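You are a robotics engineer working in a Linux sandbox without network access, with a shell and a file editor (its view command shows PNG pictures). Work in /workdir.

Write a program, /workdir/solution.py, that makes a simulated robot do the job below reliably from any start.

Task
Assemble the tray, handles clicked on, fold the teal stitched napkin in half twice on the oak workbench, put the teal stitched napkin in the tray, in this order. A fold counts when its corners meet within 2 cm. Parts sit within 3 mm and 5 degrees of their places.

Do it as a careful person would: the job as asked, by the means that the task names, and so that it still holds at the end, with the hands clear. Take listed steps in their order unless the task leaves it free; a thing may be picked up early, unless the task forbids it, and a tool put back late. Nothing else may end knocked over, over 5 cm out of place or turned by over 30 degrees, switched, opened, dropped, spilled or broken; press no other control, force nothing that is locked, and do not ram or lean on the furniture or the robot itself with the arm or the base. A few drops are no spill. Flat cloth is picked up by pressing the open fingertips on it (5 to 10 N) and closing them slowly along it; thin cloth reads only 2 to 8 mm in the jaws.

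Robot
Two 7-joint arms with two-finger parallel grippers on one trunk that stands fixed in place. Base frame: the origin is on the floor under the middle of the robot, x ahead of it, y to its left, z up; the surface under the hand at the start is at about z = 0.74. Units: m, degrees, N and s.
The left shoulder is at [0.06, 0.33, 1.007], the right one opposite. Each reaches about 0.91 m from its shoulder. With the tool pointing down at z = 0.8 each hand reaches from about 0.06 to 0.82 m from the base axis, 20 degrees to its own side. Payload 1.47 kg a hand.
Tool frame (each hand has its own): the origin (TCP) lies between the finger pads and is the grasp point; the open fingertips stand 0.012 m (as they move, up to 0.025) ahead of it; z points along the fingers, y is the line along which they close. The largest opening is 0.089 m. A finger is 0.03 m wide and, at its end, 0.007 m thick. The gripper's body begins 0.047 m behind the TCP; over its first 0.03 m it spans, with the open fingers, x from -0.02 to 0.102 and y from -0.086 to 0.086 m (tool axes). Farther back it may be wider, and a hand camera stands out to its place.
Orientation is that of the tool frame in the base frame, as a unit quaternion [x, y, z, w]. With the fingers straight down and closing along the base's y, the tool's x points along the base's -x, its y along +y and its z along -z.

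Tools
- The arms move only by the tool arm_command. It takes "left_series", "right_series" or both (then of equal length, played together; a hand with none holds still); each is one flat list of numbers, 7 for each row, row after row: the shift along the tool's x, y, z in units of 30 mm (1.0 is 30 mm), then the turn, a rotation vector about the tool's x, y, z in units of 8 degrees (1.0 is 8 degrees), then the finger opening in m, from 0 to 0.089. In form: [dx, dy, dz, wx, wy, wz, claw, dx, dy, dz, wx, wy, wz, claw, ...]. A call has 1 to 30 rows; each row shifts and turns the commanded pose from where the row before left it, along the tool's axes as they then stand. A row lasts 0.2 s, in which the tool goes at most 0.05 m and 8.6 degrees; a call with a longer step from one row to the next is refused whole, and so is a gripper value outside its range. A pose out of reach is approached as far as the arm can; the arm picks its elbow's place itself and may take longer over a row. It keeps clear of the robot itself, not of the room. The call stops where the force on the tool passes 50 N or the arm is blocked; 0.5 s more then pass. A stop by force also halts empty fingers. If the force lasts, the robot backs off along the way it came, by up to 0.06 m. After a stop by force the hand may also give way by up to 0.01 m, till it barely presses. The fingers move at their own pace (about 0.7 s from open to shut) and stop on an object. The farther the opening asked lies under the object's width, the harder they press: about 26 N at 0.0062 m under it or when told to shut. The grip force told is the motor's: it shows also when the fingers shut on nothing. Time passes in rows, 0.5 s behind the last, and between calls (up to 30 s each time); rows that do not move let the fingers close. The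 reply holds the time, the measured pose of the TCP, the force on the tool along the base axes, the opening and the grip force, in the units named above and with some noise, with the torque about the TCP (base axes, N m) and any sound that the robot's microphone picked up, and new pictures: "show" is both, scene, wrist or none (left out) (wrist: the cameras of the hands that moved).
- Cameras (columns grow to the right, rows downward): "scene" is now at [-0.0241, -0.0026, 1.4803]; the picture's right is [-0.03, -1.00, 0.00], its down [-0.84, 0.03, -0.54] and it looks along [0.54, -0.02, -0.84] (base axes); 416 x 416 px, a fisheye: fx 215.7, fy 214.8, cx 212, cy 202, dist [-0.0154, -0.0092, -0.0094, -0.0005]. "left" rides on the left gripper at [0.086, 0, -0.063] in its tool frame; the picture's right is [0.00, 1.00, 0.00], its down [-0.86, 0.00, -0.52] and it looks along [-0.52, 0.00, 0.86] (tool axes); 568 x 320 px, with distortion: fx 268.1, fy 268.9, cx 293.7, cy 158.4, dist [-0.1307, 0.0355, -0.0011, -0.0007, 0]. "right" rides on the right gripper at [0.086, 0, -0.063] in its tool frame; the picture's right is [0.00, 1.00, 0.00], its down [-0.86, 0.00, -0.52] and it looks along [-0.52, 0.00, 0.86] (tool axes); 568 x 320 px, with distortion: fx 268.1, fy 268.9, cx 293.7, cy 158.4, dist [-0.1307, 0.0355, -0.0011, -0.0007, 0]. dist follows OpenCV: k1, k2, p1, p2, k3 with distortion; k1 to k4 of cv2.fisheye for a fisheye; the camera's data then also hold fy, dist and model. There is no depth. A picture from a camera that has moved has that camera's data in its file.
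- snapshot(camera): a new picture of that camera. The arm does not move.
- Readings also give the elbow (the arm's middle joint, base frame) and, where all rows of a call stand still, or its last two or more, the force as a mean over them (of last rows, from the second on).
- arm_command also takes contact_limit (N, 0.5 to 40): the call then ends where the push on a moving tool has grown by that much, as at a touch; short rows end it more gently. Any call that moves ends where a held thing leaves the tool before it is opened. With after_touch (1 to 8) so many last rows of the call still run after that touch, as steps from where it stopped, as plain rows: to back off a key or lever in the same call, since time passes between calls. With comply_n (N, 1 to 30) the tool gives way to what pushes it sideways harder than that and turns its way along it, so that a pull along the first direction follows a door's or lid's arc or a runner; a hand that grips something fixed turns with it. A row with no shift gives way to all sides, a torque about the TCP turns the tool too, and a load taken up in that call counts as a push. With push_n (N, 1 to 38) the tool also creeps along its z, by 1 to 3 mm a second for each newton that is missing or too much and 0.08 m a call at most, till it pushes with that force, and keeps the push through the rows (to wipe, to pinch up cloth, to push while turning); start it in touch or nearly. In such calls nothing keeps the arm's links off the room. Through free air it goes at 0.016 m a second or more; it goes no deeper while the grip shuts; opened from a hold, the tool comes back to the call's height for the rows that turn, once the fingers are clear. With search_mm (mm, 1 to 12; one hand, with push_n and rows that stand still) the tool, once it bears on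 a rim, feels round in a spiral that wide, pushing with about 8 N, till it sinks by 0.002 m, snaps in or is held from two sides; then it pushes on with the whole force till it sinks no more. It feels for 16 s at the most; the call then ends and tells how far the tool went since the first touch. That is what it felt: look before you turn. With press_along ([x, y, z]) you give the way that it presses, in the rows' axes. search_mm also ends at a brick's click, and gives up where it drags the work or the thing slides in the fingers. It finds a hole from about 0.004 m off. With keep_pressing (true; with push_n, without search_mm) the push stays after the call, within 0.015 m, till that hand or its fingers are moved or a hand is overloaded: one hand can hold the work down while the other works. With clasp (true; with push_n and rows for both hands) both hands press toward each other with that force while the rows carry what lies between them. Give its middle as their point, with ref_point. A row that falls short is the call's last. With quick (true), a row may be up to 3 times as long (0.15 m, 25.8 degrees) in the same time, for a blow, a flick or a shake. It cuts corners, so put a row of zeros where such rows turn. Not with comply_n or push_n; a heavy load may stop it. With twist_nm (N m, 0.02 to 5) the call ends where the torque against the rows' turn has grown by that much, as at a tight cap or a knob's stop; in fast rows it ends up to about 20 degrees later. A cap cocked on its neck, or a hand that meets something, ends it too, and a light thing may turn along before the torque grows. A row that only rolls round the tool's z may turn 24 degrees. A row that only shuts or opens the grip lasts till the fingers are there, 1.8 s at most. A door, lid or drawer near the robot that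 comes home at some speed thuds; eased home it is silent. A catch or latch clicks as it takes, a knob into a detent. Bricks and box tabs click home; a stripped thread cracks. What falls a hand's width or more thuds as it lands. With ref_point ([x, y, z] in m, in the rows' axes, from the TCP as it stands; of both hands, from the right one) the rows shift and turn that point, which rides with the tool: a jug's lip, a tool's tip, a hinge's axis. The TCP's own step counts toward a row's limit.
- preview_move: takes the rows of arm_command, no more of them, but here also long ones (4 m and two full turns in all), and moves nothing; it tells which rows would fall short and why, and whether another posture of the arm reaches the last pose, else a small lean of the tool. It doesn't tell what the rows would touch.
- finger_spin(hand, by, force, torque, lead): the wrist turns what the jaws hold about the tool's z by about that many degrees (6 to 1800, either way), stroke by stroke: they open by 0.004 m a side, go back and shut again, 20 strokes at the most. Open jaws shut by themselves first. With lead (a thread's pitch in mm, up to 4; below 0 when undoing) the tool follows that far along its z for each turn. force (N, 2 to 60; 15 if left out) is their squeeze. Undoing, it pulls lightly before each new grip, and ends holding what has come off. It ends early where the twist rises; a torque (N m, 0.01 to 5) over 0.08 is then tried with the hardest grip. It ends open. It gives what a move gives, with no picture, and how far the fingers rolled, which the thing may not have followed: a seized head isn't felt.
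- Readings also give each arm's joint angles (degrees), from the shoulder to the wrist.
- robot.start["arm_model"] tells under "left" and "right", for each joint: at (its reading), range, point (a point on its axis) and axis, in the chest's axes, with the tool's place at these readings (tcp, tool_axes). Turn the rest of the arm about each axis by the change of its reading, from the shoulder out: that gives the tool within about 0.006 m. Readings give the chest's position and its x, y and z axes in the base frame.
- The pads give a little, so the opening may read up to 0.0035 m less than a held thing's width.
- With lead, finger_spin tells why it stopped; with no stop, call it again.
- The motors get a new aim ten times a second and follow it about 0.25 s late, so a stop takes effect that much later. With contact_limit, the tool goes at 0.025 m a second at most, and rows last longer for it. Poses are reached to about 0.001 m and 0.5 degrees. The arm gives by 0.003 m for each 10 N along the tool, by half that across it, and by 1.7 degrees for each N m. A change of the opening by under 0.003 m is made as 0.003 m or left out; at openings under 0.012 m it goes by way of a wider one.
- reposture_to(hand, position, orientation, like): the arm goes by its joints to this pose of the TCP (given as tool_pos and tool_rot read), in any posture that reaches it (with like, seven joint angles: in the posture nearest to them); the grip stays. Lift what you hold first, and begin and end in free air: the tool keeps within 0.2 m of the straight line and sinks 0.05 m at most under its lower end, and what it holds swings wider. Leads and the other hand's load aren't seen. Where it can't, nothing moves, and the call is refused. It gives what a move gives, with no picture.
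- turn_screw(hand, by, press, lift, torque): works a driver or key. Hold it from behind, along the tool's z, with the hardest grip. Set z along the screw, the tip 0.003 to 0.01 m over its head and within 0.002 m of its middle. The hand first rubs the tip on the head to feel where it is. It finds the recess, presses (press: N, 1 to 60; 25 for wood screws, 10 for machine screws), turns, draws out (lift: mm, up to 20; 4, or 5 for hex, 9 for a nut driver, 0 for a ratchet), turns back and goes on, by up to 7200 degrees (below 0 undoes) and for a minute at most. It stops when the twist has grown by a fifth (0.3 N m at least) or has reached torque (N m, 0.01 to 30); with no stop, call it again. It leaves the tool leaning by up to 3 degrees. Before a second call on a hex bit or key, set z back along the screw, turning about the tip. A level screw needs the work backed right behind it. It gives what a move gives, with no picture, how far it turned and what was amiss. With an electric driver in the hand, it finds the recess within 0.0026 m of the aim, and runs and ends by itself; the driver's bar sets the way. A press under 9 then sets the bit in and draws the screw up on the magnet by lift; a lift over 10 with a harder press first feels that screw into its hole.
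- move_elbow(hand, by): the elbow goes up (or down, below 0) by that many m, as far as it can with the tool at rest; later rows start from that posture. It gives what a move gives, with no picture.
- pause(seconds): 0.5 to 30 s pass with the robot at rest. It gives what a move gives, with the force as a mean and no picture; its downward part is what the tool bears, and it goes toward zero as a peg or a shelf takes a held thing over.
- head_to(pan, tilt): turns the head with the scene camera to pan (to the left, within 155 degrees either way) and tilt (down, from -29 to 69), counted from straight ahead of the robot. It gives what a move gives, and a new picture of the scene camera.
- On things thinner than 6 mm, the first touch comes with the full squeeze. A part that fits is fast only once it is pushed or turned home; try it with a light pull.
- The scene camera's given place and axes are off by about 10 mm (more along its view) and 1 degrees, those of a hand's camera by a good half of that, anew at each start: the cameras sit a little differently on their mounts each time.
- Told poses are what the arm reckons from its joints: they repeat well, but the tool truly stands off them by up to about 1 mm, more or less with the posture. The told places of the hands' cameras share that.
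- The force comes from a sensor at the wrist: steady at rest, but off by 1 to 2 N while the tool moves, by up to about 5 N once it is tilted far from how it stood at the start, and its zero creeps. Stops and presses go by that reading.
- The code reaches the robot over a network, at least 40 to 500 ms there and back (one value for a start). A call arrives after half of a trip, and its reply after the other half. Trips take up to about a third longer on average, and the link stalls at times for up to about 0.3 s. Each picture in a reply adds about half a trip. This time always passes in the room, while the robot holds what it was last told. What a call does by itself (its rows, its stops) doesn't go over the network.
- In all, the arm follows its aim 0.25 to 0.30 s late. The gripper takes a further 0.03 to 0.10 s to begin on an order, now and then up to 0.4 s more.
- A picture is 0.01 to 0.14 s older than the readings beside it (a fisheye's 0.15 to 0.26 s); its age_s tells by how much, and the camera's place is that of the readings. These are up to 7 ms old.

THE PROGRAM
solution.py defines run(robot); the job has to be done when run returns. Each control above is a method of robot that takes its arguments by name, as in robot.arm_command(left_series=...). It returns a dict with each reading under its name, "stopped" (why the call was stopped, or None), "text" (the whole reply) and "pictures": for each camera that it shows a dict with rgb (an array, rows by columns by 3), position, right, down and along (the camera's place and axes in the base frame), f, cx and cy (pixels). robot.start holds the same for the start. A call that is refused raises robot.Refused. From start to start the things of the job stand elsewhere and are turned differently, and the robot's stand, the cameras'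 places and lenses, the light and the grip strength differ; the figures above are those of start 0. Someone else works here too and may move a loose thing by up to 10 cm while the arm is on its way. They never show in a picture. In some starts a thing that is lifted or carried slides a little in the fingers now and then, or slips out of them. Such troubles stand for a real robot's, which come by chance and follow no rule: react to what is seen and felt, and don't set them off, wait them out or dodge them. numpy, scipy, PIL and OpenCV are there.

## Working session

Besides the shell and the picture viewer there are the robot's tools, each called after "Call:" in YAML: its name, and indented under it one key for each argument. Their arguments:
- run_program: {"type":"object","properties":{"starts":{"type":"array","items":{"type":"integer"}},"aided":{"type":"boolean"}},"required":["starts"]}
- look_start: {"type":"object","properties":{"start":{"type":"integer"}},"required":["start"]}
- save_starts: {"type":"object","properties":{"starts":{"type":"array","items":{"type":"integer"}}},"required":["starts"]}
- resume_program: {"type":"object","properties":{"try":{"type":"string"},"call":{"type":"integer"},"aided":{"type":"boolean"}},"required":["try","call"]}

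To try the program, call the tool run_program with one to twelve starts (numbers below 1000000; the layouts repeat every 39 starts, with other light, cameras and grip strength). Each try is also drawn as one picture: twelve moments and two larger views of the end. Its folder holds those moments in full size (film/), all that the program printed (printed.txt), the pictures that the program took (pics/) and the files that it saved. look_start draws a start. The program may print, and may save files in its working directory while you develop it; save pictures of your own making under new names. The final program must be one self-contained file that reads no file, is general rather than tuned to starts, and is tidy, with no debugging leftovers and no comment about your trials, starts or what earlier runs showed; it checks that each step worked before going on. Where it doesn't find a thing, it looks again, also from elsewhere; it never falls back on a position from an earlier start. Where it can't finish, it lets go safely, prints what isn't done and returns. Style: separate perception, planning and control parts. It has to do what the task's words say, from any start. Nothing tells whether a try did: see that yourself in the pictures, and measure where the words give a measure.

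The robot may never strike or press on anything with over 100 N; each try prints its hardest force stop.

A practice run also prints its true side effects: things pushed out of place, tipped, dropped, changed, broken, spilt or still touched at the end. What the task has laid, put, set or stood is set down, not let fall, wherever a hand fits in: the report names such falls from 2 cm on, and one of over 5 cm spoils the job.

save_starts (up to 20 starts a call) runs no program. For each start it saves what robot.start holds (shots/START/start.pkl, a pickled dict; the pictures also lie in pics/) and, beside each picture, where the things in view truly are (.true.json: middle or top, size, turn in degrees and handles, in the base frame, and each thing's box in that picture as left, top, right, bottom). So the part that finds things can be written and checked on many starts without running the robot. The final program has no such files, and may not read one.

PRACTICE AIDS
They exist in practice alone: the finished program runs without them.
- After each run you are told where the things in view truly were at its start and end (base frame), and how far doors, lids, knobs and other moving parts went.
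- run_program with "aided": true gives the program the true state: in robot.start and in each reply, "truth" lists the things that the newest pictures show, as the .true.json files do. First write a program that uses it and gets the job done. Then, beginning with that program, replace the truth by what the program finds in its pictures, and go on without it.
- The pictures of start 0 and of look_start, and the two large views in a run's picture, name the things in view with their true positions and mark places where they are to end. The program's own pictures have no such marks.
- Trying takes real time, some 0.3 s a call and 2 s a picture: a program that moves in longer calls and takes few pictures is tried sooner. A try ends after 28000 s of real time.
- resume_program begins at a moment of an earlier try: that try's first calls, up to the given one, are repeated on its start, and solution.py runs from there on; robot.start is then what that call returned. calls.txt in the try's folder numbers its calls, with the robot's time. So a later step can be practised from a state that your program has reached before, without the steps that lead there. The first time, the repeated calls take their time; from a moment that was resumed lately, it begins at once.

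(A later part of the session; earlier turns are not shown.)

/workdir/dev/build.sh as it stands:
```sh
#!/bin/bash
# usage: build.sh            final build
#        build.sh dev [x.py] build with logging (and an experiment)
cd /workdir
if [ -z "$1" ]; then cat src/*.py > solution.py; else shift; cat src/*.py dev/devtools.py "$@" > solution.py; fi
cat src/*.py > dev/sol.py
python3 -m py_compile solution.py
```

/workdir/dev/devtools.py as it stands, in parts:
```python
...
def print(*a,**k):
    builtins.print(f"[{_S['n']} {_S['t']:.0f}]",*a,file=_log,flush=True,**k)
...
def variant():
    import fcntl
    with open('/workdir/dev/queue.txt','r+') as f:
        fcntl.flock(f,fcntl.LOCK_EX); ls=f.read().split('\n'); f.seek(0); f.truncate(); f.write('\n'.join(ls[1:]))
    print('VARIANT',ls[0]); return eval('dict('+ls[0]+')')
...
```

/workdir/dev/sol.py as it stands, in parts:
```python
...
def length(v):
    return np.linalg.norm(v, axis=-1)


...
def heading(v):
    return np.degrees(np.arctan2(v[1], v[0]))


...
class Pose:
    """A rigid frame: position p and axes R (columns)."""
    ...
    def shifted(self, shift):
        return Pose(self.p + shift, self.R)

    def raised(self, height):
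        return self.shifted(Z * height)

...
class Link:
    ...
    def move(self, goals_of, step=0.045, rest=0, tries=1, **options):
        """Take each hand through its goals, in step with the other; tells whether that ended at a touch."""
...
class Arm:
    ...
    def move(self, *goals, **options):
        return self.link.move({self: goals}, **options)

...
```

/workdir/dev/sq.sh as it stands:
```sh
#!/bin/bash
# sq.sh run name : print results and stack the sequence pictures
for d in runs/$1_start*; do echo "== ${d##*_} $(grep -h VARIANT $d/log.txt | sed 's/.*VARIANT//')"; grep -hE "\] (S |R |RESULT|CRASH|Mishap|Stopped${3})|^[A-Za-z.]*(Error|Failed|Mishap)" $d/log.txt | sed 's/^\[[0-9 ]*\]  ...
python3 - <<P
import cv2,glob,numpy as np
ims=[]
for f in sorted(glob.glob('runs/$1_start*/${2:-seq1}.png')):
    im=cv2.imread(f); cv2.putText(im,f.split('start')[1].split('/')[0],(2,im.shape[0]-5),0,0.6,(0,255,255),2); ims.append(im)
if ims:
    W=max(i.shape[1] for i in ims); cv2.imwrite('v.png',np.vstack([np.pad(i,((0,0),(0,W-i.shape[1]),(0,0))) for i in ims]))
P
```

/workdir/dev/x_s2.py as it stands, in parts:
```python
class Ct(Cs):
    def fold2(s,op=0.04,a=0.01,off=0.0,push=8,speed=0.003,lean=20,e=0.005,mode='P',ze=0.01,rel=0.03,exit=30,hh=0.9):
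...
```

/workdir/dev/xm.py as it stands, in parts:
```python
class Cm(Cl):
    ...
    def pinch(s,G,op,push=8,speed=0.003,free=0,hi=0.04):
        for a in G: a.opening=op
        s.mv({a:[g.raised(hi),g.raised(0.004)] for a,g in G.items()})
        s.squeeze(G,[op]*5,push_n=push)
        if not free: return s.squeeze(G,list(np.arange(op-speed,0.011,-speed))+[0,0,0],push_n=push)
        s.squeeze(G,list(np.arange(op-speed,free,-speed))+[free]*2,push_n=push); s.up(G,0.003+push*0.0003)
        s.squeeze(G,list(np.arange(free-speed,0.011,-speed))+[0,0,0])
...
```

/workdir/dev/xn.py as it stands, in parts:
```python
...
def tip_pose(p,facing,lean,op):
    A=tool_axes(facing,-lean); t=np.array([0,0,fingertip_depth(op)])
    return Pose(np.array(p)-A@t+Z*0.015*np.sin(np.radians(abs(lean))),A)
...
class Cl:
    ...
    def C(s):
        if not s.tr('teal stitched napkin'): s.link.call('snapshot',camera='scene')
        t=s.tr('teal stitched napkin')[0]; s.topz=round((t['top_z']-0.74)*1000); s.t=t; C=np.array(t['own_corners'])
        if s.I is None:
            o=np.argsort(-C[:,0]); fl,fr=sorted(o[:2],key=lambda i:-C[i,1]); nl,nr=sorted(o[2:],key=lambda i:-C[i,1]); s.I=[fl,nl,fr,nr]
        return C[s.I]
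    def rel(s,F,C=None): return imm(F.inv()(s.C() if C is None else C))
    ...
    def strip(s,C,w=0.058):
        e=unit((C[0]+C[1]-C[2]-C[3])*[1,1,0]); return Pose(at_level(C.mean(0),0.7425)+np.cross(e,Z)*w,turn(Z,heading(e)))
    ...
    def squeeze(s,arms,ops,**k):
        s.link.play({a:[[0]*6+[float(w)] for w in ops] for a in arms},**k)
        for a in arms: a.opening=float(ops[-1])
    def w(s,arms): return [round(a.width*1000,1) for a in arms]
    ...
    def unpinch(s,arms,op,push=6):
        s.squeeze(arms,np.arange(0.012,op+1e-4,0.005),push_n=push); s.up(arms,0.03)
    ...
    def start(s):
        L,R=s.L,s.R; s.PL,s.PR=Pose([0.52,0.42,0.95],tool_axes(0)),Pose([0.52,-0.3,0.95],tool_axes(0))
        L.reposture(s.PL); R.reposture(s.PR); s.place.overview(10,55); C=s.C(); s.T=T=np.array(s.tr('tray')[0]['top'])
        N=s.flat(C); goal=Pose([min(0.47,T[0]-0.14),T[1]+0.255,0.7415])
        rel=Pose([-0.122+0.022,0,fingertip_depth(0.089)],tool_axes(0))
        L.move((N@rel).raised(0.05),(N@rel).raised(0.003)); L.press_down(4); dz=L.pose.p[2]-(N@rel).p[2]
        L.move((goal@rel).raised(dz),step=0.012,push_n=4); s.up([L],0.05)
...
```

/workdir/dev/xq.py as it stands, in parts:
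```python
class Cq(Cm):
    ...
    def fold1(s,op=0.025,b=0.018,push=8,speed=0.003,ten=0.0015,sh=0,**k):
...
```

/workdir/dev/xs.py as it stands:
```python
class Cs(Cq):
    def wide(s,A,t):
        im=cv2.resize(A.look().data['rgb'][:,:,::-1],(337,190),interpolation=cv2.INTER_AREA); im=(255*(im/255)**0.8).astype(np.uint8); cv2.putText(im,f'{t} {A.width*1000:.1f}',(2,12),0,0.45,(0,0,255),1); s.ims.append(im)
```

Call:
run_program:
  starts: [0,1,2,4,5,7,22,33]
  aided: true

```text
start 0: the program ran to its end; ended at 73 s after 31 calls; force stops 0; side effects: none; picture: runs/048_start0/film.png
truly, at the start (base frame, m): notched tray side middle [0.588, -0.17, 0.767], turned 0.0 degrees; plain tray side middle [0.588, -0.216, 0.763], turned 0.0 degrees; notched tray side middle [0.588, -0.262, 0.767], turned 0.0 degrees; plain tray side middle [0.588, -0.308, 0.763], turned 0.0 degrees; brass handle middle [0.738, -0.337, 0.744], turned -130.0 degrees; brass handle middle [0.463, -0.348, 0.748], turned -152.0 degrees; teal stitched napkin middle [0.542, 0.271, 0.741], its own corners [[0.634, 0.118, 0.741], [0.694, 0.354, 0.742], [0.456, 0.418, 0.741], [0.395, 0.182, 0.743]], 100% lying open; oak workbench top [0.598, -0.34, 0.74], turned -90.0 degrees; tray top [0.588, -0.025, 0.754], turned -90.0 degrees; tray parts board middle [0.588, -0.16, 0.751], turned -90.0 degrees; napkin tray middle [0.588, -0.025, 0.75], turned -90.0 degrees
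truly, at the end (base frame, m): notched tray side middle [0.588, -0.17, 0.767], turned 0.0 degrees; plain tray side middle [0.588, -0.216, 0.763], turned 0.0 degrees; notched tray side middle [0.588, -0.262, 0.767], turned 0.0 degrees; plain tray side middle [0.588, -0.308, 0.763], turned 0.0 degrees; brass handle middle [0.463, -0.348, 0.748], turned -152.0 degrees; teal stitched napkin middle [0.402, 0.189, 0.745], its own corners [[0.342, 0.124, 0.741], [0.349, 0.192, 0.746], [0.346, 0.189, 0.749], [0.342, 0.124, 0.744]], 26% lying open; oak workbench top [0.598, -0.34, 0.74], turned -90.0 degrees; tray top [0.588, -0.025, 0.754], turned -90.0 degrees; tray parts board middle [0.588, -0.16, 0.751], turned -90.0 degrees; napkin tray middle [0.588, -0.025, 0.75], turned -90.0 degrees

start 1: the program ran to its end; ended at 87 s after 31 calls; force stops 0; side effects: none; picture: runs/048_start1/film.png
truly, at the start (base frame, m): notched tray side middle [0.588, -0.17, 0.767], turned 0.0 degrees; plain tray side middle [0.588, -0.216, 0.763], turned 0.0 degrees; notched tray side middle [0.588, -0.262, 0.767], turned 0.0 degrees; plain tray side middle [0.588, -0.308, 0.763], turned 0.0 degrees; brass handle middle [0.636, -0.119, 0.758], turned -125.0 degrees; brass handle middle [0.58, -0.384, 0.75], turned 47.0 degrees; teal stitched napkin middle [0.62, 0.289, 0.741], its own corners [[0.699, 0.128, 0.741], [0.779, 0.359, 0.742], [0.547, 0.443, 0.741], [0.467, 0.212, 0.743]], 100% lying open; oak workbench top [0.598, -0.34, 0.74], turned -90.0 degrees; tray top [0.588, -0.025, 0.754], turned -90.0 degrees; napkin tray middle [0.588, -0.025, 0.75], turned -90.0 degrees
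truly, at the end (base frame, m): notched tray side middle [0.588, -0.17, 0.767], turned 0.0 degrees; plain tray side middle [0.588, -0.216, 0.763], turned 0.0 degrees; notched tray side middle [0.588, -0.262, 0.767], turned 0.0 degrees; plain tray side middle [0.588, -0.308, 0.763], turned 0.0 degrees; brass handle middle [0.636, -0.119, 0.758], turned -125.0 degrees; brass handle middle [0.58, -0.384, 0.75], turned 47.0 degrees; teal stitched napkin middle [0.401, 0.145, 0.747], its own corners [[0.34, 0.114, 0.741], [0.412, 0.162, 0.748], [0.401, 0.163, 0.748], [0.343, 0.114, 0.744]], 21% lying open; oak workbench top [0.598, -0.34, 0.74], turned -90.0 degrees; tray top [0.588, -0.025, 0.754], turned -90.0 degrees; tray parts board middle [0.588, -0.16, 0.751], turned -90.0 degrees; napkin tray middle [0.588, -0.025, 0.75], turned -90.0 degrees

start 2: the program ran to its end; ended at 84 s after 31 calls; force stops 0; side effects: none; picture: runs/048_start2/film.png
truly, at the start (base frame, m): notched tray side middle [0.638, -0.27, 0.767], turned 0.0 degrees; plain tray side middle [0.638, -0.316, 0.763], turned 0.0 degrees; notched tray side middle [0.638, -0.362, 0.767], turned 0.0 degrees; plain tray side middle [0.638, -0.408, 0.763], turned 0.0 degrees; brass handle middle [0.73, -0.445, 0.75], turned 35.0 degrees; brass handle middle [0.558, -0.462, 0.75], turned 84.0 degrees; teal stitched napkin middle [0.661, 0.178, 0.741], its own corners [[0.826, 0.109, 0.741], [0.735, 0.335, 0.742], [0.505, 0.246, 0.741], [0.596, 0.019, 0.743]], 100% lying open; oak workbench top [0.648, -0.44, 0.74], turned -90.0 degrees; tray top [0.638, -0.125, 0.754], turned -90.0 degrees; napkin tray middle [0.638, -0.125, 0.75], turned -90.0 degrees
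truly, at the end (base frame, m): notched tray side middle [0.638, -0.27, 0.767], turned 0.0 degrees; plain tray side middle [0.638, -0.316, 0.763], turned 0.0 degrees; notched tray side middle [0.638, -0.362, 0.767], turned 0.0 degrees; plain tray side middle [0.638, -0.408, 0.763], turned 0.0 degrees; brass handle middle [0.558, -0.462, 0.75], turned 84.0 degrees; teal stitched napkin middle [0.451, 0.04, 0.746], its own corners [[0.389, 0.014, 0.741], [0.446, 0.049, 0.743], [0.431, 0.048, 0.744], [0.392, 0.019, 0.741]], 23% lying open; tray top [0.638, -0.125, 0.754], turned -90.0 degrees; tray parts board middle [0.638, -0.26, 0.751], turned -90.0 degrees; napkin tray middle [0.638, -0.125, 0.75], turned -90.0 degrees

start 4: the program ran to its end; ended at 81 s after 31 calls; force stops 0; side effects: none; picture: runs/048_start4/film.png
truly, at the start (base frame, m): notched tray side middle [0.588, -0.17, 0.767], turned 0.0 degrees; plain tray side middle [0.588, -0.216, 0.763], turned 0.0 degrees; notched tray side middle [0.588, -0.262, 0.767], turned 0.0 degrees; plain tray side middle [0.588, -0.308, 0.763], turned 0.0 degrees; brass handle middle [0.62, -0.43, 0.747], turned 50.0 degrees; brass handle middle [0.529, -0.4, 0.75], turned -177.0 degrees; teal stitched napkin middle [0.567, 0.287, 0.741], its own corners [[0.732, 0.219, 0.741], [0.64, 0.445, 0.742], [0.41, 0.354, 0.741], [0.503, 0.128, 0.743]], 100% lying open; oak workbench top [0.598, -0.34, 0.74], turned -90.0 degrees; tray top [0.588, -0.025, 0.754], turned -90.0 degrees; tray parts board middle [0.588, -0.16, 0.751], turned -90.0 degrees; napkin tray middle [0.588, -0.025, 0.75], turned -90.0 degrees
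truly, at the end (base frame, m): notched tray side middle [0.588, -0.17, 0.767], turned 0.0 degrees; plain tray side middle [0.588, -0.216, 0.763], turned 0.0 degrees; notched tray side middle [0.588, -0.262, 0.767], turned 0.0 degrees; plain tray side middle [0.588, -0.308, 0.763], turned 0.0 degrees; brass handle middle [0.62, -0.43, 0.747], turned 50.0 degrees; brass handle middle [0.529, -0.4, 0.75], turned -177.0 degrees; teal stitched napkin middle [0.403, 0.19, 0.745], its own corners [[0.349, 0.12, 0.741], [0.349, 0.167, 0.759], [0.349, 0.182, 0.765], [0.334, 0.133, 0.743]], 28% lying open; oak workbench top [0.598, -0.34, 0.74], turned -90.0 degrees; tray top [0.588, -0.025, 0.754], turned -90.0 degrees; tray parts board middle [0.588, -0.16, 0.751], turned -90.0 degrees; napkin tray middle [0.588, -0.025, 0.75], turned -90.0 degrees

start 5: the program ran to its end; ended at 72 s after 31 calls; force stops 0; side effects: none; picture: runs/048_start5/film.png
truly, at the start (base frame, m): notched tray side middle [0.588, -0.17, 0.767], turned 0.0 degrees; plain tray side middle [0.588, -0.216, 0.763], turned 0.0 degrees; notched tray side middle [0.588, -0.262, 0.767], turned 0.0 degrees; plain tray side middle [0.588, -0.308, 0.763], turned 0.0 degrees; brass handle middle [0.693, -0.371, 0.75], turned 72.0 degrees; brass handle middle [0.604, -0.414, 0.749], turned 12.0 degrees; teal stitched napkin middle [0.557, 0.253, 0.741], its own corners [[0.713, 0.165, 0.741], [0.649, 0.401, 0.742], [0.41, 0.338, 0.741], [0.474, 0.103, 0.743]], 100% lying open; oak workbench top [0.598, -0.34, 0.74], turned -90.0 degrees; tray top [0.588, -0.025, 0.754], turned -90.0 degrees; tray parts board middle [0.588, -0.16, 0.751], turned -90.0 degrees; napkin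 tray middle [0.588, -0.025, 0.75], turned -90.0 degrees
truly, at the end (base frame, m): notched tray side middle [0.588, -0.17, 0.767], turned 0.0 degrees; plain tray side middle [0.588, -0.216, 0.763], turned 0.0 degrees; notched tray side middle [0.588, -0.262, 0.767], turned 0.0 degrees; plain tray side middle [0.588, -0.308, 0.763], turned 0.0 degrees; brass handle middle [0.604, -0.414, 0.749], turned 12.0 degrees; teal stitched napkin middle [0.399, 0.187, 0.745], its own corners [[0.341, 0.119, 0.741], [0.35, 0.171, 0.76], [0.348, 0.163, 0.765], [0.341, 0.121, 0.744]], 27% lying open; oak workbench top [0.598, -0.34, 0.74], turned -90.0 degrees; tray top [0.588, -0.025, 0.754], turned -90.0 degrees; tray parts board middle [0.588, -0.16, 0.751], turned -90.0 degrees; napkin tray middle [0.588, -0.025, 0.75], turned -90.0 degrees

start 7: the program ran to its end; ended at 75 s after 31 calls; force stops 0; side effects: none; picture: runs/048_start7/film.png
truly, at the start (base frame, m): notched tray side middle [0.588, -0.22, 0.767], turned 0.0 degrees; plain tray side middle [0.588, -0.266, 0.763], turned 0.0 degrees; notched tray side middle [0.588, -0.312, 0.767], turned 0.0 degrees; plain tray side middle [0.588, -0.358, 0.763], turned 0.0 degrees; brass handle middle [0.609, -0.177, 0.757], turned -108.0 degrees; brass handle middle [0.479, -0.405, 0.75], turned -11.0 degrees; teal stitched napkin middle [0.559, 0.209, 0.741], its own corners [[0.667, 0.066, 0.741], [0.703, 0.308, 0.742], [0.459, 0.346, 0.741], [0.424, 0.104, 0.743]], 100% lying open; oak workbench top [0.598, -0.39, 0.74], turned -90.0 degrees; tray top [0.588, -0.075, 0.754], turned -90.0 degrees; tray parts board middle [0.588, -0.21, 0.751], turned -90.0 degrees; napkin tray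 middle [0.588, -0.075, 0.75], turned -90.0 degrees
truly, at the end (base frame, m): notched tray side middle [0.588, -0.22, 0.767], turned 0.0 degrees; plain tray side middle [0.588, -0.266, 0.763], turned 0.0 degrees; notched tray side middle [0.588, -0.312, 0.767], turned 0.0 degrees; plain tray side middle [0.588, -0.358, 0.763], turned 0.0 degrees; brass handle middle [0.609, -0.177, 0.757], turned -108.0 degrees; brass handle middle [0.479, -0.405, 0.75], turned -11.0 degrees; teal stitched napkin middle [0.401, 0.139, 0.745], its own corners [[0.342, 0.071, 0.741], [0.349, 0.145, 0.747], [0.347, 0.144, 0.748], [0.341, 0.073, 0.744]], 26% lying open; oak workbench top [0.598, -0.39, 0.74], turned -90.0 degrees; tray top [0.588, -0.075, 0.754], turned -90.0 degrees; tray parts board middle [0.588, -0.21, 0.751], turned -90.0 degrees; napkin tray middle [0.588, -0.075, 0.75], turned -90.0 degrees

start 22: the program ran to its end; ended at 85 s after 31 calls; force stops 0; side effects: none; picture: runs/048_start22/film.png
truly, at the start (base frame, m): notched tray side middle [0.588, -0.32, 0.767], turned 0.0 degrees; plain tray side middle [0.588, -0.366, 0.763], turned 0.0 degrees; notched tray side middle [0.588, -0.412, 0.767], turned 0.0 degrees; plain tray side middle [0.588, -0.458, 0.763], turned 0.0 degrees; brass handle middle [0.666, -0.487, 0.75], turned -1.0 degrees; brass handle middle [0.491, -0.508, 0.75], turned -82.0 degrees; teal stitched napkin middle [0.551, 0.112, 0.741], its own corners [[0.685, -0.008, 0.741], [0.673, 0.236, 0.742], [0.426, 0.227, 0.741], [0.438, -0.017, 0.743]], 100% lying open; oak workbench top [0.598, -0.49, 0.74], turned -90.0 degrees; tray top [0.588, -0.175, 0.754], turned -90.0 degrees; napkin tray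 middle [0.588, -0.175, 0.75], turned -90.0 degrees; tray parts board middle [0.588, -0.31, 0.751], turned -90.0 degrees
truly, at the end (base frame, m): notched tray side middle [0.588, -0.32, 0.767], turned 0.0 degrees; plain tray side middle [0.588, -0.366, 0.763], turned 0.0 degrees; notched tray side middle [0.588, -0.412, 0.767], turned 0.0 degrees; plain tray side middle [0.588, -0.458, 0.763], turned 0.0 degrees; brass handle middle [0.491, -0.508, 0.75], turned -82.0 degrees; teal stitched napkin middle [0.4, 0.008, 0.749], its own corners [[0.349, -0.044, 0.741], [0.321, 0.062, 0.741], [0.38, -0.036, 0.761], [0.341, -0.041, 0.744]], 30% lying open; oak workbench top [0.598, -0.49, 0.74], turned -90.0 degrees; tray top [0.588, -0.175, 0.754], turned -90.0 degrees; tray parts board middle [0.588, -0.31, 0.751], turned -90.0 degrees; napkin tray middle [0.588, -0.175, 0.75], turned -90.0 degrees

start 33: the program ran to its end; ended at 89 s after 31 calls; force stops 0; side effects: none; picture: runs/048_start33/film.png
truly, at the start (base frame, m): notched tray side middle [0.638, -0.17, 0.767], turned 0.0 degrees; plain tray side middle [0.638, -0.216, 0.763], turned 0.0 degrees; notched tray side middle [0.638, -0.262, 0.767], turned 0.0 degrees; plain tray side middle [0.638, -0.308, 0.763], turned 0.0 degrees; brass handle middle [0.688, -0.238, 0.764], turned -4.0 degrees; brass handle middle [0.568, -0.393, 0.75], turned -41.0 degrees; teal stitched napkin middle [0.648, 0.294, 0.741], its own corners [[0.814, 0.229, 0.741], [0.718, 0.453, 0.742], [0.49, 0.358, 0.741], [0.586, 0.134, 0.743]], 100% lying open; oak workbench top [0.648, -0.34, 0.74], turned -90.0 degrees; tray top [0.638, -0.025, 0.754], turned -90.0 degrees; tray parts board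 middle [0.638, -0.16, 0.751], turned -90.0 degrees; napkin tray middle [0.638, -0.025, 0.75], turned -90.0 degrees
truly, at the end (base frame, m): notched tray side middle [0.638, -0.17, 0.767], turned 0.0 degrees; plain tray side middle [0.638, -0.216, 0.763], turned 0.0 degrees; notched tray side middle [0.638, -0.262, 0.767], turned 0.0 degrees; plain tray side middle [0.638, -0.308, 0.763], turned 0.0 degrees; brass handle middle [0.568, -0.393, 0.75], turned -41.0 degrees; teal stitched napkin middle [0.449, 0.124, 0.746], its own corners [[0.399, 0.109, 0.74], [0.469, 0.114, 0.743], [0.462, 0.114, 0.744], [0.386, 0.116, 0.741]], 25% lying open; oak workbench top [0.648, -0.34, 0.74], turned -90.0 degrees; tray top [0.638, -0.025, 0.754], turned -90.0 degrees; tray parts board middle [0.638, -0.16, 0.751], turned -90.0 degrees; napkin tray middle [0.638, -0.025, 0.75], turned -90.0 degrees
```

```bash
cd /workdir && dev/sq.sh 048 seq1
```

```text
== start0  op=0.04
R1 [[5,3],[-2,2]] 12 w [2.0,3.2] in [-9,14,-11,14] hang [-118,-120,-123,-118]
pinch2 [8.1] [[-6,-9],[1,-11],[15,-1],[18,2]]
mid [[38,53,51],[45,54,66],[-106,58,-2],[-105,58,1]]
late [[-28,50,13],[-28,54,16],[-106,58,-2],[-106,58,1]]
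R2 68 [[35,-5,1],[32,-2,4],[-33,3,-4],[-33,3,-1]] 25
== start1  mode='Q',op=0.04,a=0.012
R1 [[2,1],[-3,0]] 12 w [1.7,1.7] in [-10,14,-8,14] hang [-119,-118,-121,-118]
pinch2 [4.3] [[5,-21],[5,-21],[5,-1],[6,-1]]
mid [[30,3,49],[27,5,47],[-117,58,-2],[-117,56,1]]
late [[-65,-7,5],[-67,-6,4],[-117,58,-2],[-117,55,1]]
R2 87 [[24,-38,3],[25,-27,3],[-24,34,-4],[-24,31,-1]] 42
== start2  mode='Q',op=0.04,a=0.005
R1 [[-9,-4],[-2,-6]] 12 w [1.7,1.7] in [-9,15,-9,14] hang [-118,-112,-120,-117]
pinch2 [6.3] [[4,-21],[3,-22],[6,1],[6,1]]
mid [[0,-9,43],[19,0,60],[-120,59,-2],[-114,56,1]]
late [[-88,-6,0],[-83,0,9],[-120,59,-2],[-115,56,-1]]
R2 67 [[17,-31,1],[16,-16,2],[-19,25,-1],[-14,22,-1]] 37
== start22  mode='Q',op=0.055,a=0.005,rel=0.045
R1 [[4,-3],[9,-4]] 12 w [2.1,2.1] in [-10,13,-12,15] hang [-118,-120,-108,-116]
pinch2 [7.1] [[2,-28],[2,-30],[5,1],[7,1]]
mid [[76,73,1],[17,23,66],[-120,54,-2],[-114,63,1]]
late [[-9,89,-1],[-90,29,21],[-120,54,-2],[-117,62,1]]
R2 114 [[78,24,-6],[-22,-31,14],[-29,0,-6],[-26,8,-3]] 45
== start33  mode='Q',op=0.04,a=0.005,lean=0,exit=10
R1 [[3,-9],[14,-9]] 11 w [1.7,2.9] in [-9,14,-12,10] hang [-118,-118,-114,-128]
pinch2 [2.9] [[5,-21],[4,-23],[5,-1],[7,0]]
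mid [[12,-7,52],[18,-4,51],[-123,49,-2],[-113,63,0]]
late [[-97,-12,2],[-93,-11,2],[-123,49,-2],[-115,62,-1]]
R2 83 [[1,-40,1],[1,-33,2],[-4,30,-2],[3,43,-1]] 38
== start4  op=0.04,lean=0,exit=10
R1 [[-3,-12],[16,-12]] 13 w [2.1,1.5] in [-10,16,-12,8] hang [-117,-111,-112,-125]
pinch2 [7.6] [[-4,-9],[-6,-8],[13,-2],[15,-2]]
mid [[37,48,68],[45,46,55],[-114,48,-2],[-101,64,0]]
late [[-31,47,30],[-22,44,17],[-114,48,-2],[-101,64,0]]
R2 62 [[17,-4,7],[32,-4,13],[-30,-4,-11],[-18,11,-9]] 26
== start5  op=0.04,a=0.006,off=0.01
R1 [[3,1],[-2,0]] 13 w [1.9,1.9] in [-10,14,-9,13] hang [-117,-117,-122,-120]
pinch2 [7.7] [[-9,-6],[-5,-7],[15,1],[15,2]]
mid [[30,55,64],[33,57,66],[-110,59,-2],[-108,59,1]]
late [[-43,53,24],[-41,54,27],[-110,59,-2],[-109,59,1]]
R2 53 [[27,-6,8],[19,-3,13],[-24,4,-12],[-22,4,-9]] 37
== start7  op=0.04,exit=70
R1 [[4,1],[-2,1]] 15 w [2.8,3.2] in [-9,14,-11,12] hang [-117,-118,-120,-117]
pinch2 [8.0] [[-4,-8],[-1,-8],[15,0],[19,4]]
mid [[38,50,41],[39,49,42],[-108,59,-2],[-105,60,1]]
late [[-29,48,5],[-28,47,6],[-108,59,-2],[-105,60,1]]
R2 74 [[37,-5,2],[36,-3,3],[-37,4,-4],[-35,5,-1]] 24
```

View /workdir/v.png

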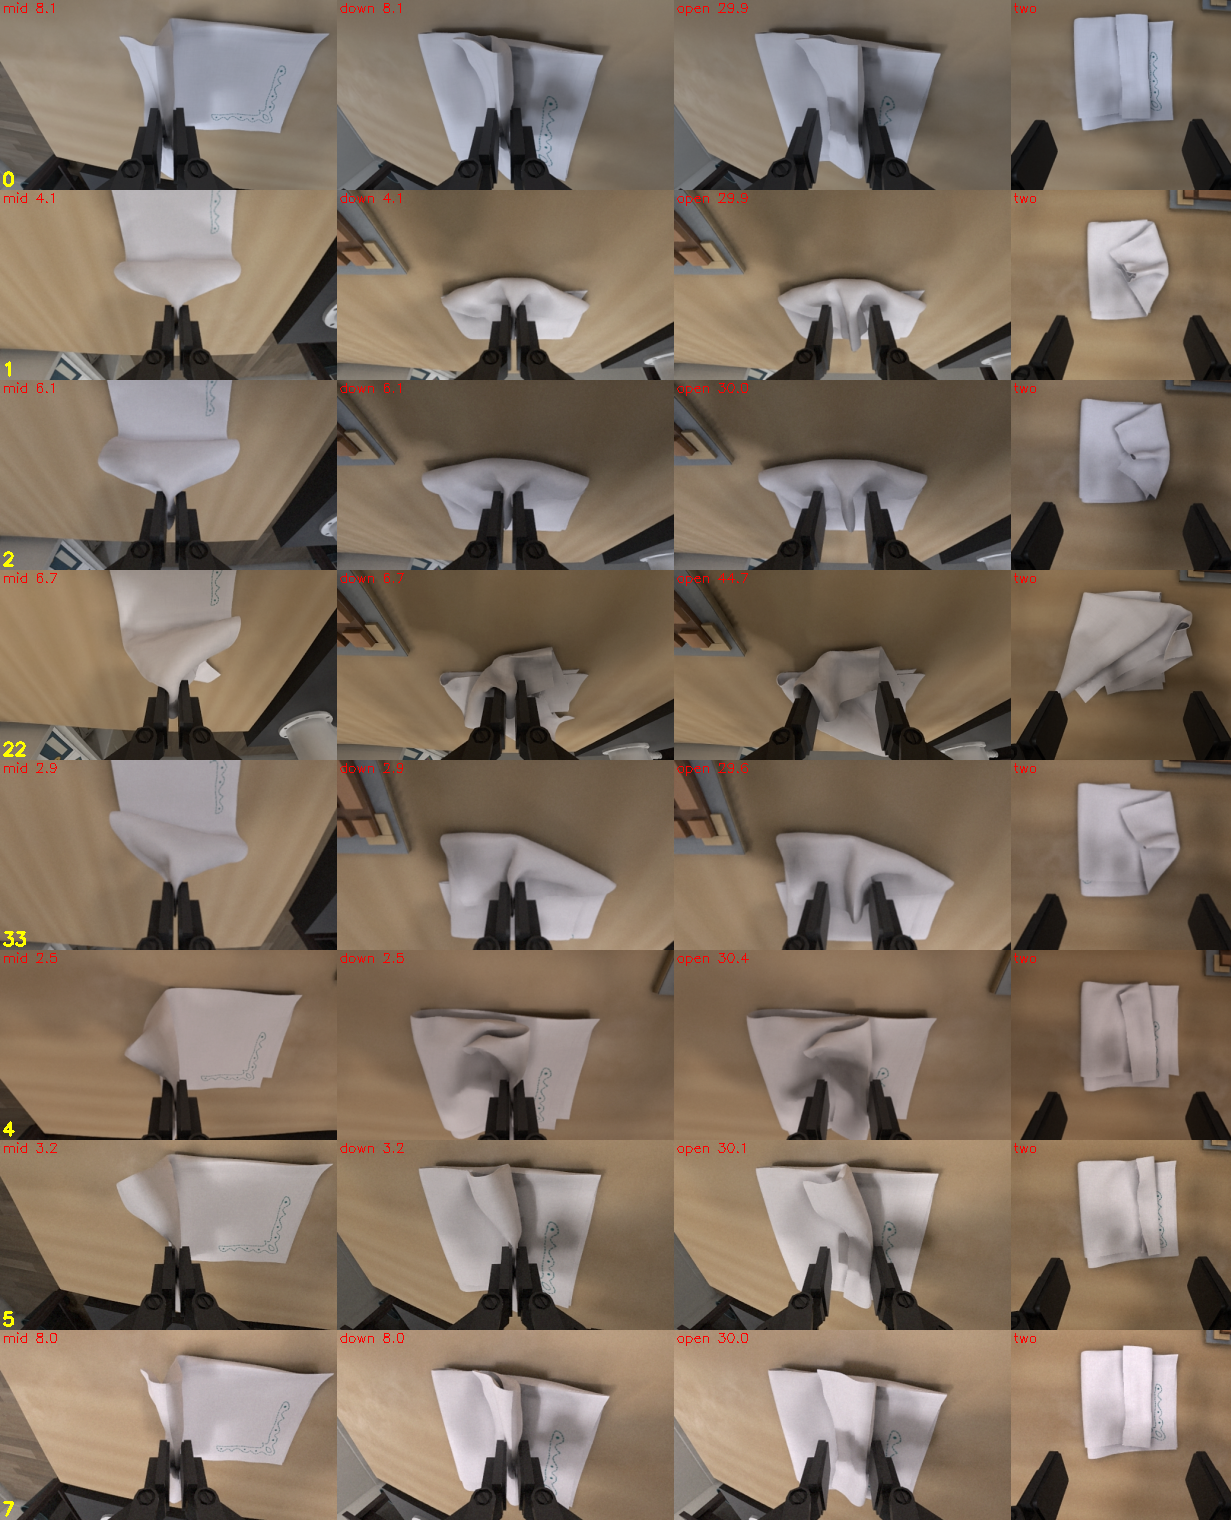

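```bash
cd /workdir && sed -n '1,/^def experiment/p' dev/x_s2.py | sed '$d' > dev/xt.py && cat > dev/x_s3.py <<'E'
class Cu(Ct):
    def probe(s,op,a,push=8,speed=0.003,off=0,**k):
        L=s.L; C=s.C(); F=s.strip(C); half=length(C[0]+C[1]-C[2]-C[3])/4
        E=F@Pose([-(half-a-op/2),off,0]); s.pinch({L:tip_pose(E.p,heading(-F.R[:,1]),0,op)},op,push,speed); w=s.w([L]); p=L.pose
        L.move(p.raised(0.05).shifted(F.R[:,0]*0.015),step=0.012,rest=2); print('S probe',op,a,push,w,s.w([L]),s.rel(E@Pose([0.015,0,0.05]))[2:]); s.wide(L,'up')
        L.move(p.raised(0.012),p.raised(0.004),step=0.01); s.squeeze([L],[0]*3,push_n=5); s.unpinch([L],op+0.004)
def experiment(robot):
    K=Cu(robot); K.ims=[]; v=variant(); K.start(); K.fold1(); K.probe(**{**v,'push':15}); K.fold2(lean=28,ze=0.012,exit=10,**v); cv2.imwrite('seq1.png',np.hstack(K.ims[:1]+K.ims[2:]))
E
dev/build.sh dev dev/xn.py dev/xm.py dev/xq.py dev/xs.py dev/xt.py dev/x_s3.py
cat > dev/queue.txt <<'E'
op=0.025,a=0.003
op=0.03,a=0.003
op=0.03,a=-0.002
op=0.04,a=-0.01
op=0.038,a=-0.003
op=0.046,a=-0.003
op=0.038,a=0.003
op=0.025,a=-0.003
E
```

```text
(no output)
```

Call:
run_program:
  starts: [0,1,2,4,5,7,22,33]
  aided: true

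```text
start 0: the program ran to its end; ended at 90 s after 40 calls; force stops 0; side effects: none; picture: runs/049_start0/film.png
truly, at the start (base frame, m): notched tray side middle [0.588, -0.17, 0.767], turned 0.0 degrees; plain tray side middle [0.588, -0.216, 0.763], turned 0.0 degrees; notched tray side middle [0.588, -0.262, 0.767], turned 0.0 degrees; plain tray side middle [0.588, -0.308, 0.763], turned 0.0 degrees; brass handle middle [0.738, -0.337, 0.744], turned -130.0 degrees; brass handle middle [0.463, -0.348, 0.748], turned -152.0 degrees; teal stitched napkin middle [0.542, 0.271, 0.741], its own corners [[0.634, 0.118, 0.741], [0.694, 0.354, 0.742], [0.456, 0.418, 0.741], [0.395, 0.182, 0.743]], 100% lying open; oak workbench top [0.598, -0.34, 0.74], turned -90.0 degrees; tray top [0.588, -0.025, 0.754], turned -90.0 degrees; tray parts board middle [0.588, -0.16, 0.751], turned -90.0 degrees; napkin tray middle [0.588, -0.025, 0.75], turned -90.0 degrees
truly, at the end (base frame, m): notched tray side middle [0.588, -0.17, 0.767], turned 0.0 degrees; plain tray side middle [0.588, -0.216, 0.763], turned 0.0 degrees; notched tray side middle [0.588, -0.262, 0.767], turned 0.0 degrees; plain tray side middle [0.588, -0.308, 0.763], turned 0.0 degrees; brass handle middle [0.463, -0.348, 0.748], turned -152.0 degrees; teal stitched napkin middle [0.398, 0.187, 0.745], its own corners [[0.342, 0.109, 0.741], [0.306, 0.216, 0.741], [0.361, 0.122, 0.764], [0.348, 0.109, 0.743]], 33% lying open; oak workbench top [0.598, -0.34, 0.74], turned -90.0 degrees; tray top [0.588, -0.025, 0.754], turned -90.0 degrees; tray parts board middle [0.588, -0.16, 0.751], turned -90.0 degrees; napkin tray middle [0.588, -0.025, 0.75], turned -90.0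 degrees

start 1: the program ran to its end; ended at 106 s after 40 calls; force stops 0; side effects: none; picture: runs/049_start1/film.png
truly, at the start (base frame, m): notched tray side middle [0.588, -0.17, 0.767], turned 0.0 degrees; plain tray side middle [0.588, -0.216, 0.763], turned 0.0 degrees; notched tray side middle [0.588, -0.262, 0.767], turned 0.0 degrees; plain tray side middle [0.588, -0.308, 0.763], turned 0.0 degrees; brass handle middle [0.636, -0.119, 0.758], turned -125.0 degrees; brass handle middle [0.58, -0.384, 0.75], turned 47.0 degrees; teal stitched napkin middle [0.62, 0.289, 0.741], its own corners [[0.699, 0.128, 0.741], [0.779, 0.359, 0.742], [0.547, 0.443, 0.741], [0.467, 0.212, 0.743]], 100% lying open; oak workbench top [0.598, -0.34, 0.74], turned -90.0 degrees; tray top [0.588, -0.025, 0.754], turned -90.0 degrees; napkin tray middle [0.588, -0.025, 0.75], turned -90.0 degrees
truly, at the end (base frame, m): notched tray side middle [0.588, -0.17, 0.767], turned 0.0 degrees; plain tray side middle [0.588, -0.216, 0.763], turned 0.0 degrees; notched tray side middle [0.588, -0.262, 0.767], turned 0.0 degrees; plain tray side middle [0.588, -0.308, 0.763], turned 0.0 degrees; brass handle middle [0.636, -0.119, 0.758], turned -125.0 degrees; brass handle middle [0.58, -0.384, 0.75], turned 47.0 degrees; teal stitched napkin middle [0.401, 0.197, 0.746], its own corners [[0.346, 0.118, 0.741], [0.318, 0.24, 0.741], [0.365, 0.14, 0.769], [0.348, 0.116, 0.742]], 33% lying open; oak workbench top [0.598, -0.34, 0.74], turned -90.0 degrees; tray top [0.588, -0.025, 0.754], turned -90.0 degrees; tray parts board middle [0.588, -0.16, 0.751], turned -90.0 degrees; napkin tray middle [0.588, -0.025, 0.75], turned -90.0 degrees

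start 2: the program ran to its end; ended at 94 s after 40 calls; force stops 0; side effects: none; picture: runs/049_start2/film.png
truly, at the start (base frame, m): notched tray side middle [0.638, -0.27, 0.767], turned 0.0 degrees; plain tray side middle [0.638, -0.316, 0.763], turned 0.0 degrees; notched tray side middle [0.638, -0.362, 0.767], turned 0.0 degrees; plain tray side middle [0.638, -0.408, 0.763], turned 0.0 degrees; brass handle middle [0.73, -0.445, 0.75], turned 35.0 degrees; brass handle middle [0.558, -0.462, 0.75], turned 84.0 degrees; teal stitched napkin middle [0.661, 0.178, 0.741], its own corners [[0.826, 0.109, 0.741], [0.735, 0.335, 0.742], [0.505, 0.246, 0.741], [0.596, 0.019, 0.743]], 100% lying open; oak workbench top [0.648, -0.44, 0.74], turned -90.0 degrees; tray top [0.638, -0.125, 0.754], turned -90.0 degrees; napkin tray middle [0.638, -0.125, 0.75], turned -90.0 degrees
truly, at the end (base frame, m): notched tray side middle [0.638, -0.27, 0.767], turned 0.0 degrees; plain tray side middle [0.638, -0.316, 0.763], turned 0.0 degrees; notched tray side middle [0.638, -0.362, 0.767], turned 0.0 degrees; plain tray side middle [0.638, -0.408, 0.763], turned 0.0 degrees; brass handle middle [0.558, -0.462, 0.75], turned 84.0 degrees; teal stitched napkin middle [0.455, 0.074, 0.745], its own corners [[0.408, 0.009, 0.741], [0.407, 0.03, 0.768], [0.41, -0.002, 0.741], [0.391, 0.022, 0.743]], 29% lying open; tray top [0.638, -0.125, 0.754], turned -90.0 degrees; tray parts board middle [0.638, -0.26, 0.751], turned -90.0 degrees; napkin tray middle [0.638, -0.125, 0.75], turned -90.0 degrees

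start 4: the program ran to its end; ended at 89 s after 40 calls; force stops 0; side effects: none; picture: runs/049_start4/film.png
truly, at the start (base frame, m): notched tray side middle [0.588, -0.17, 0.767], turned 0.0 degrees; plain tray side middle [0.588, -0.216, 0.763], turned 0.0 degrees; notched tray side middle [0.588, -0.262, 0.767], turned 0.0 degrees; plain tray side middle [0.588, -0.308, 0.763], turned 0.0 degrees; brass handle middle [0.62, -0.43, 0.747], turned 50.0 degrees; brass handle middle [0.529, -0.4, 0.75], turned -177.0 degrees; teal stitched napkin middle [0.567, 0.287, 0.741], its own corners [[0.732, 0.219, 0.741], [0.64, 0.445, 0.742], [0.41, 0.354, 0.741], [0.503, 0.128, 0.743]], 100% lying open; oak workbench top [0.598, -0.34, 0.74], turned -90.0 degrees; tray top [0.588, -0.025, 0.754], turned -90.0 degrees; tray parts board middle [0.588, -0.16, 0.751], turned -90.0 degrees; napkin tray middle [0.588, -0.025, 0.75], turned -90.0 degrees
truly, at the end (base frame, m): notched tray side middle [0.588, -0.17, 0.767], turned 0.0 degrees; plain tray side middle [0.588, -0.216, 0.763], turned 0.0 degrees; notched tray side middle [0.588, -0.262, 0.767], turned 0.0 degrees; plain tray side middle [0.588, -0.308, 0.763], turned 0.0 degrees; brass handle middle [0.62, -0.43, 0.747], turned 50.0 degrees; brass handle middle [0.529, -0.4, 0.75], turned -177.0 degrees; teal stitched napkin middle [0.401, 0.178, 0.745], its own corners [[0.353, 0.099, 0.742], [0.345, 0.232, 0.74], [0.37, 0.12, 0.769], [0.352, 0.099, 0.746]], 31% lying open; oak workbench top [0.598, -0.34, 0.74], turned -90.0 degrees; tray top [0.588, -0.025, 0.754], turned -90.0 degrees; tray parts board middle [0.588, -0.16, 0.751], turned -90.0 degrees; napkin tray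 middle [0.588, -0.025, 0.75], turned -90.0 degrees

start 5: the program ran to its end; ended at 104 s after 40 calls; force stops 0; side effects: none; picture: runs/049_start5/film.png
truly, at the start (base frame, m): notched tray side middle [0.588, -0.17, 0.767], turned 0.0 degrees; plain tray side middle [0.588, -0.216, 0.763], turned 0.0 degrees; notched tray side middle [0.588, -0.262, 0.767], turned 0.0 degrees; plain tray side middle [0.588, -0.308, 0.763], turned 0.0 degrees; brass handle middle [0.693, -0.371, 0.75], turned 72.0 degrees; brass handle middle [0.604, -0.414, 0.749], turned 12.0 degrees; teal stitched napkin middle [0.557, 0.253, 0.741], its own corners [[0.713, 0.165, 0.741], [0.649, 0.401, 0.742], [0.41, 0.338, 0.741], [0.474, 0.103, 0.743]], 100% lying open; oak workbench top [0.598, -0.34, 0.74], turned -90.0 degrees; tray top [0.588, -0.025, 0.754], turned -90.0 degrees; tray parts board middle [0.588, -0.16, 0.751], turned -90.0 degrees; napkin tray middle [0.588, -0.025, 0.75], turned -90.0 degrees
truly, at the end (base frame, m): notched tray side middle [0.588, -0.17, 0.767], turned 0.0 degrees; plain tray side middle [0.588, -0.216, 0.763], turned 0.0 degrees; notched tray side middle [0.588, -0.262, 0.767], turned 0.0 degrees; plain tray side middle [0.588, -0.308, 0.763], turned 0.0 degrees; teal stitched napkin middle [0.406, 0.169, 0.745], its own corners [[0.35, 0.107, 0.741], [0.36, 0.115, 0.76], [0.356, 0.101, 0.752], [0.344, 0.111, 0.744]], 28% lying open; oak workbench top [0.598, -0.34, 0.74], turned -90.0 degrees; tray top [0.588, -0.025, 0.754], turned -90.0 degrees; tray parts board middle [0.588, -0.16, 0.751], turned -90.0 degrees; napkin tray middle [0.588, -0.025, 0.75], turned -90.0 degrees

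start 7: the program ran to its end; ended at 99 s after 40 calls; force stops 0; side effects: none; picture: runs/049_start7/film.png
truly, at the start (base frame, m): notched tray side middle [0.588, -0.22, 0.767], turned 0.0 degrees; plain tray side middle [0.588, -0.266, 0.763], turned 0.0 degrees; notched tray side middle [0.588, -0.312, 0.767], turned 0.0 degrees; plain tray side middle [0.588, -0.358, 0.763], turned 0.0 degrees; brass handle middle [0.609, -0.177, 0.757], turned -108.0 degrees; brass handle middle [0.479, -0.405, 0.75], turned -11.0 degrees; teal stitched napkin middle [0.559, 0.209, 0.741], its own corners [[0.667, 0.066, 0.741], [0.703, 0.308, 0.742], [0.459, 0.346, 0.741], [0.424, 0.104, 0.743]], 100% lying open; oak workbench top [0.598, -0.39, 0.74], turned -90.0 degrees; tray top [0.588, -0.075, 0.754], turned -90.0 degrees; tray parts board middle [0.588, -0.21, 0.751], turned -90.0 degrees; napkin tray middle [0.588, -0.075, 0.75], turned -90.0 degrees
truly, at the end (base frame, m): notched tray side middle [0.588, -0.22, 0.767], turned 0.0 degrees; plain tray side middle [0.588, -0.266, 0.763], turned 0.0 degrees; notched tray side middle [0.588, -0.312, 0.767], turned 0.0 degrees; plain tray side middle [0.588, -0.358, 0.763], turned 0.0 degrees; brass handle middle [0.609, -0.177, 0.757], turned -108.0 degrees; brass handle middle [0.479, -0.405, 0.75], turned -11.0 degrees; teal stitched napkin middle [0.402, 0.114, 0.746], its own corners [[0.35, 0.034, 0.741], [0.329, 0.156, 0.743], [0.374, 0.042, 0.76], [0.355, 0.032, 0.749]], 31% lying open; oak workbench top [0.598, -0.39, 0.74], turned -90.0 degrees; tray top [0.588, -0.075, 0.754], turned -90.0 degrees; tray parts board middle [0.588, -0.21, 0.751], turned -90.0 degrees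; napkin tray middle [0.588, -0.075, 0.75], turned -90.0 degrees

start 22: the program ran to its end; ended at 106 s after 40 calls; force stops 0; side effects: none; picture: runs/049_start22/film.png
truly, at the start (base frame, m): notched tray side middle [0.588, -0.32, 0.767], turned 0.0 degrees; plain tray side middle [0.588, -0.366, 0.763], turned 0.0 degrees; notched tray side middle [0.588, -0.412, 0.767], turned 0.0 degrees; plain tray side middle [0.588, -0.458, 0.763], turned 0.0 degrees; brass handle middle [0.666, -0.487, 0.75], turned -1.0 degrees; brass handle middle [0.491, -0.508, 0.75], turned -82.0 degrees; teal stitched napkin middle [0.551, 0.112, 0.741], its own corners [[0.685, -0.008, 0.741], [0.673, 0.236, 0.742], [0.426, 0.227, 0.741], [0.438, -0.017, 0.743]], 100% lying open; oak workbench top [0.598, -0.49, 0.74], turned -90.0 degrees; tray top [0.588, -0.175, 0.754], turned -90.0 degrees; napkin tray middle [0.588, -0.175, 0.75], turned -90.0 degrees; tray parts board middle [0.588, -0.31, 0.751], turned -90.0 degrees
truly, at the end (base frame, m): notched tray side middle [0.588, -0.32, 0.767], turned 0.0 degrees; plain tray side middle [0.588, -0.366, 0.763], turned 0.0 degrees; notched tray side middle [0.588, -0.412, 0.767], turned 0.0 degrees; plain tray side middle [0.588, -0.458, 0.763], turned 0.0 degrees; brass handle middle [0.491, -0.508, 0.75], turned -82.0 degrees; teal stitched napkin middle [0.402, 0.032, 0.746], its own corners [[0.344, -0.033, 0.741], [0.356, -0.002, 0.774], [0.352, -0.004, 0.774], [0.345, -0.033, 0.742]], 26% lying open; oak workbench top [0.598, -0.49, 0.74], turned -90.0 degrees; tray top [0.588, -0.175, 0.754], turned -90.0 degrees; tray parts board middle [0.588, -0.31, 0.751], turned -90.0 degrees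; napkin tray middle [0.588, -0.175, 0.75], turned -90.0 degrees

start 33: the program ran to its end; ended at 100 s after 40 calls; force stops 0; side effects: none; picture: runs/049_start33/film.png
truly, at the start (base frame, m): notched tray side middle [0.638, -0.17, 0.767], turned 0.0 degrees; plain tray side middle [0.638, -0.216, 0.763], turned 0.0 degrees; notched tray side middle [0.638, -0.262, 0.767], turned 0.0 degrees; plain tray side middle [0.638, -0.308, 0.763], turned 0.0 degrees; brass handle middle [0.688, -0.238, 0.764], turned -4.0 degrees; brass handle middle [0.568, -0.393, 0.75], turned -41.0 degrees; teal stitched napkin middle [0.648, 0.294, 0.741], its own corners [[0.814, 0.229, 0.741], [0.718, 0.453, 0.742], [0.49, 0.358, 0.741], [0.586, 0.134, 0.743]], 100% lying open; oak workbench top [0.648, -0.34, 0.74], turned -90.0 degrees; tray top [0.638, -0.025, 0.754], turned -90.0 degrees; tray parts board middle [0.638, -0.16, 0.751], turned -90.0 degrees; napkin tray middle [0.638, -0.025, 0.75], turned -90.0 degrees
truly, at the end (base frame, m): notched tray side middle [0.638, -0.17, 0.767], turned 0.0 degrees; plain tray side middle [0.638, -0.216, 0.763], turned 0.0 degrees; notched tray side middle [0.638, -0.262, 0.767], turned 0.0 degrees; plain tray side middle [0.638, -0.308, 0.763], turned 0.0 degrees; brass handle middle [0.568, -0.393, 0.75], turned -41.0 degrees; teal stitched napkin middle [0.452, 0.185, 0.746], its own corners [[0.407, 0.106, 0.743], [0.393, 0.24, 0.741], [0.42, 0.134, 0.77], [0.394, 0.116, 0.744]], 31% lying open; oak workbench top [0.648, -0.34, 0.74], turned -90.0 degrees; tray top [0.638, -0.025, 0.754], turned -90.0 degrees; tray parts board middle [0.638, -0.16, 0.751], turned -90.0 degrees; napkin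 tray middle [0.638, -0.025, 0.75], turned -90.0 degrees
```

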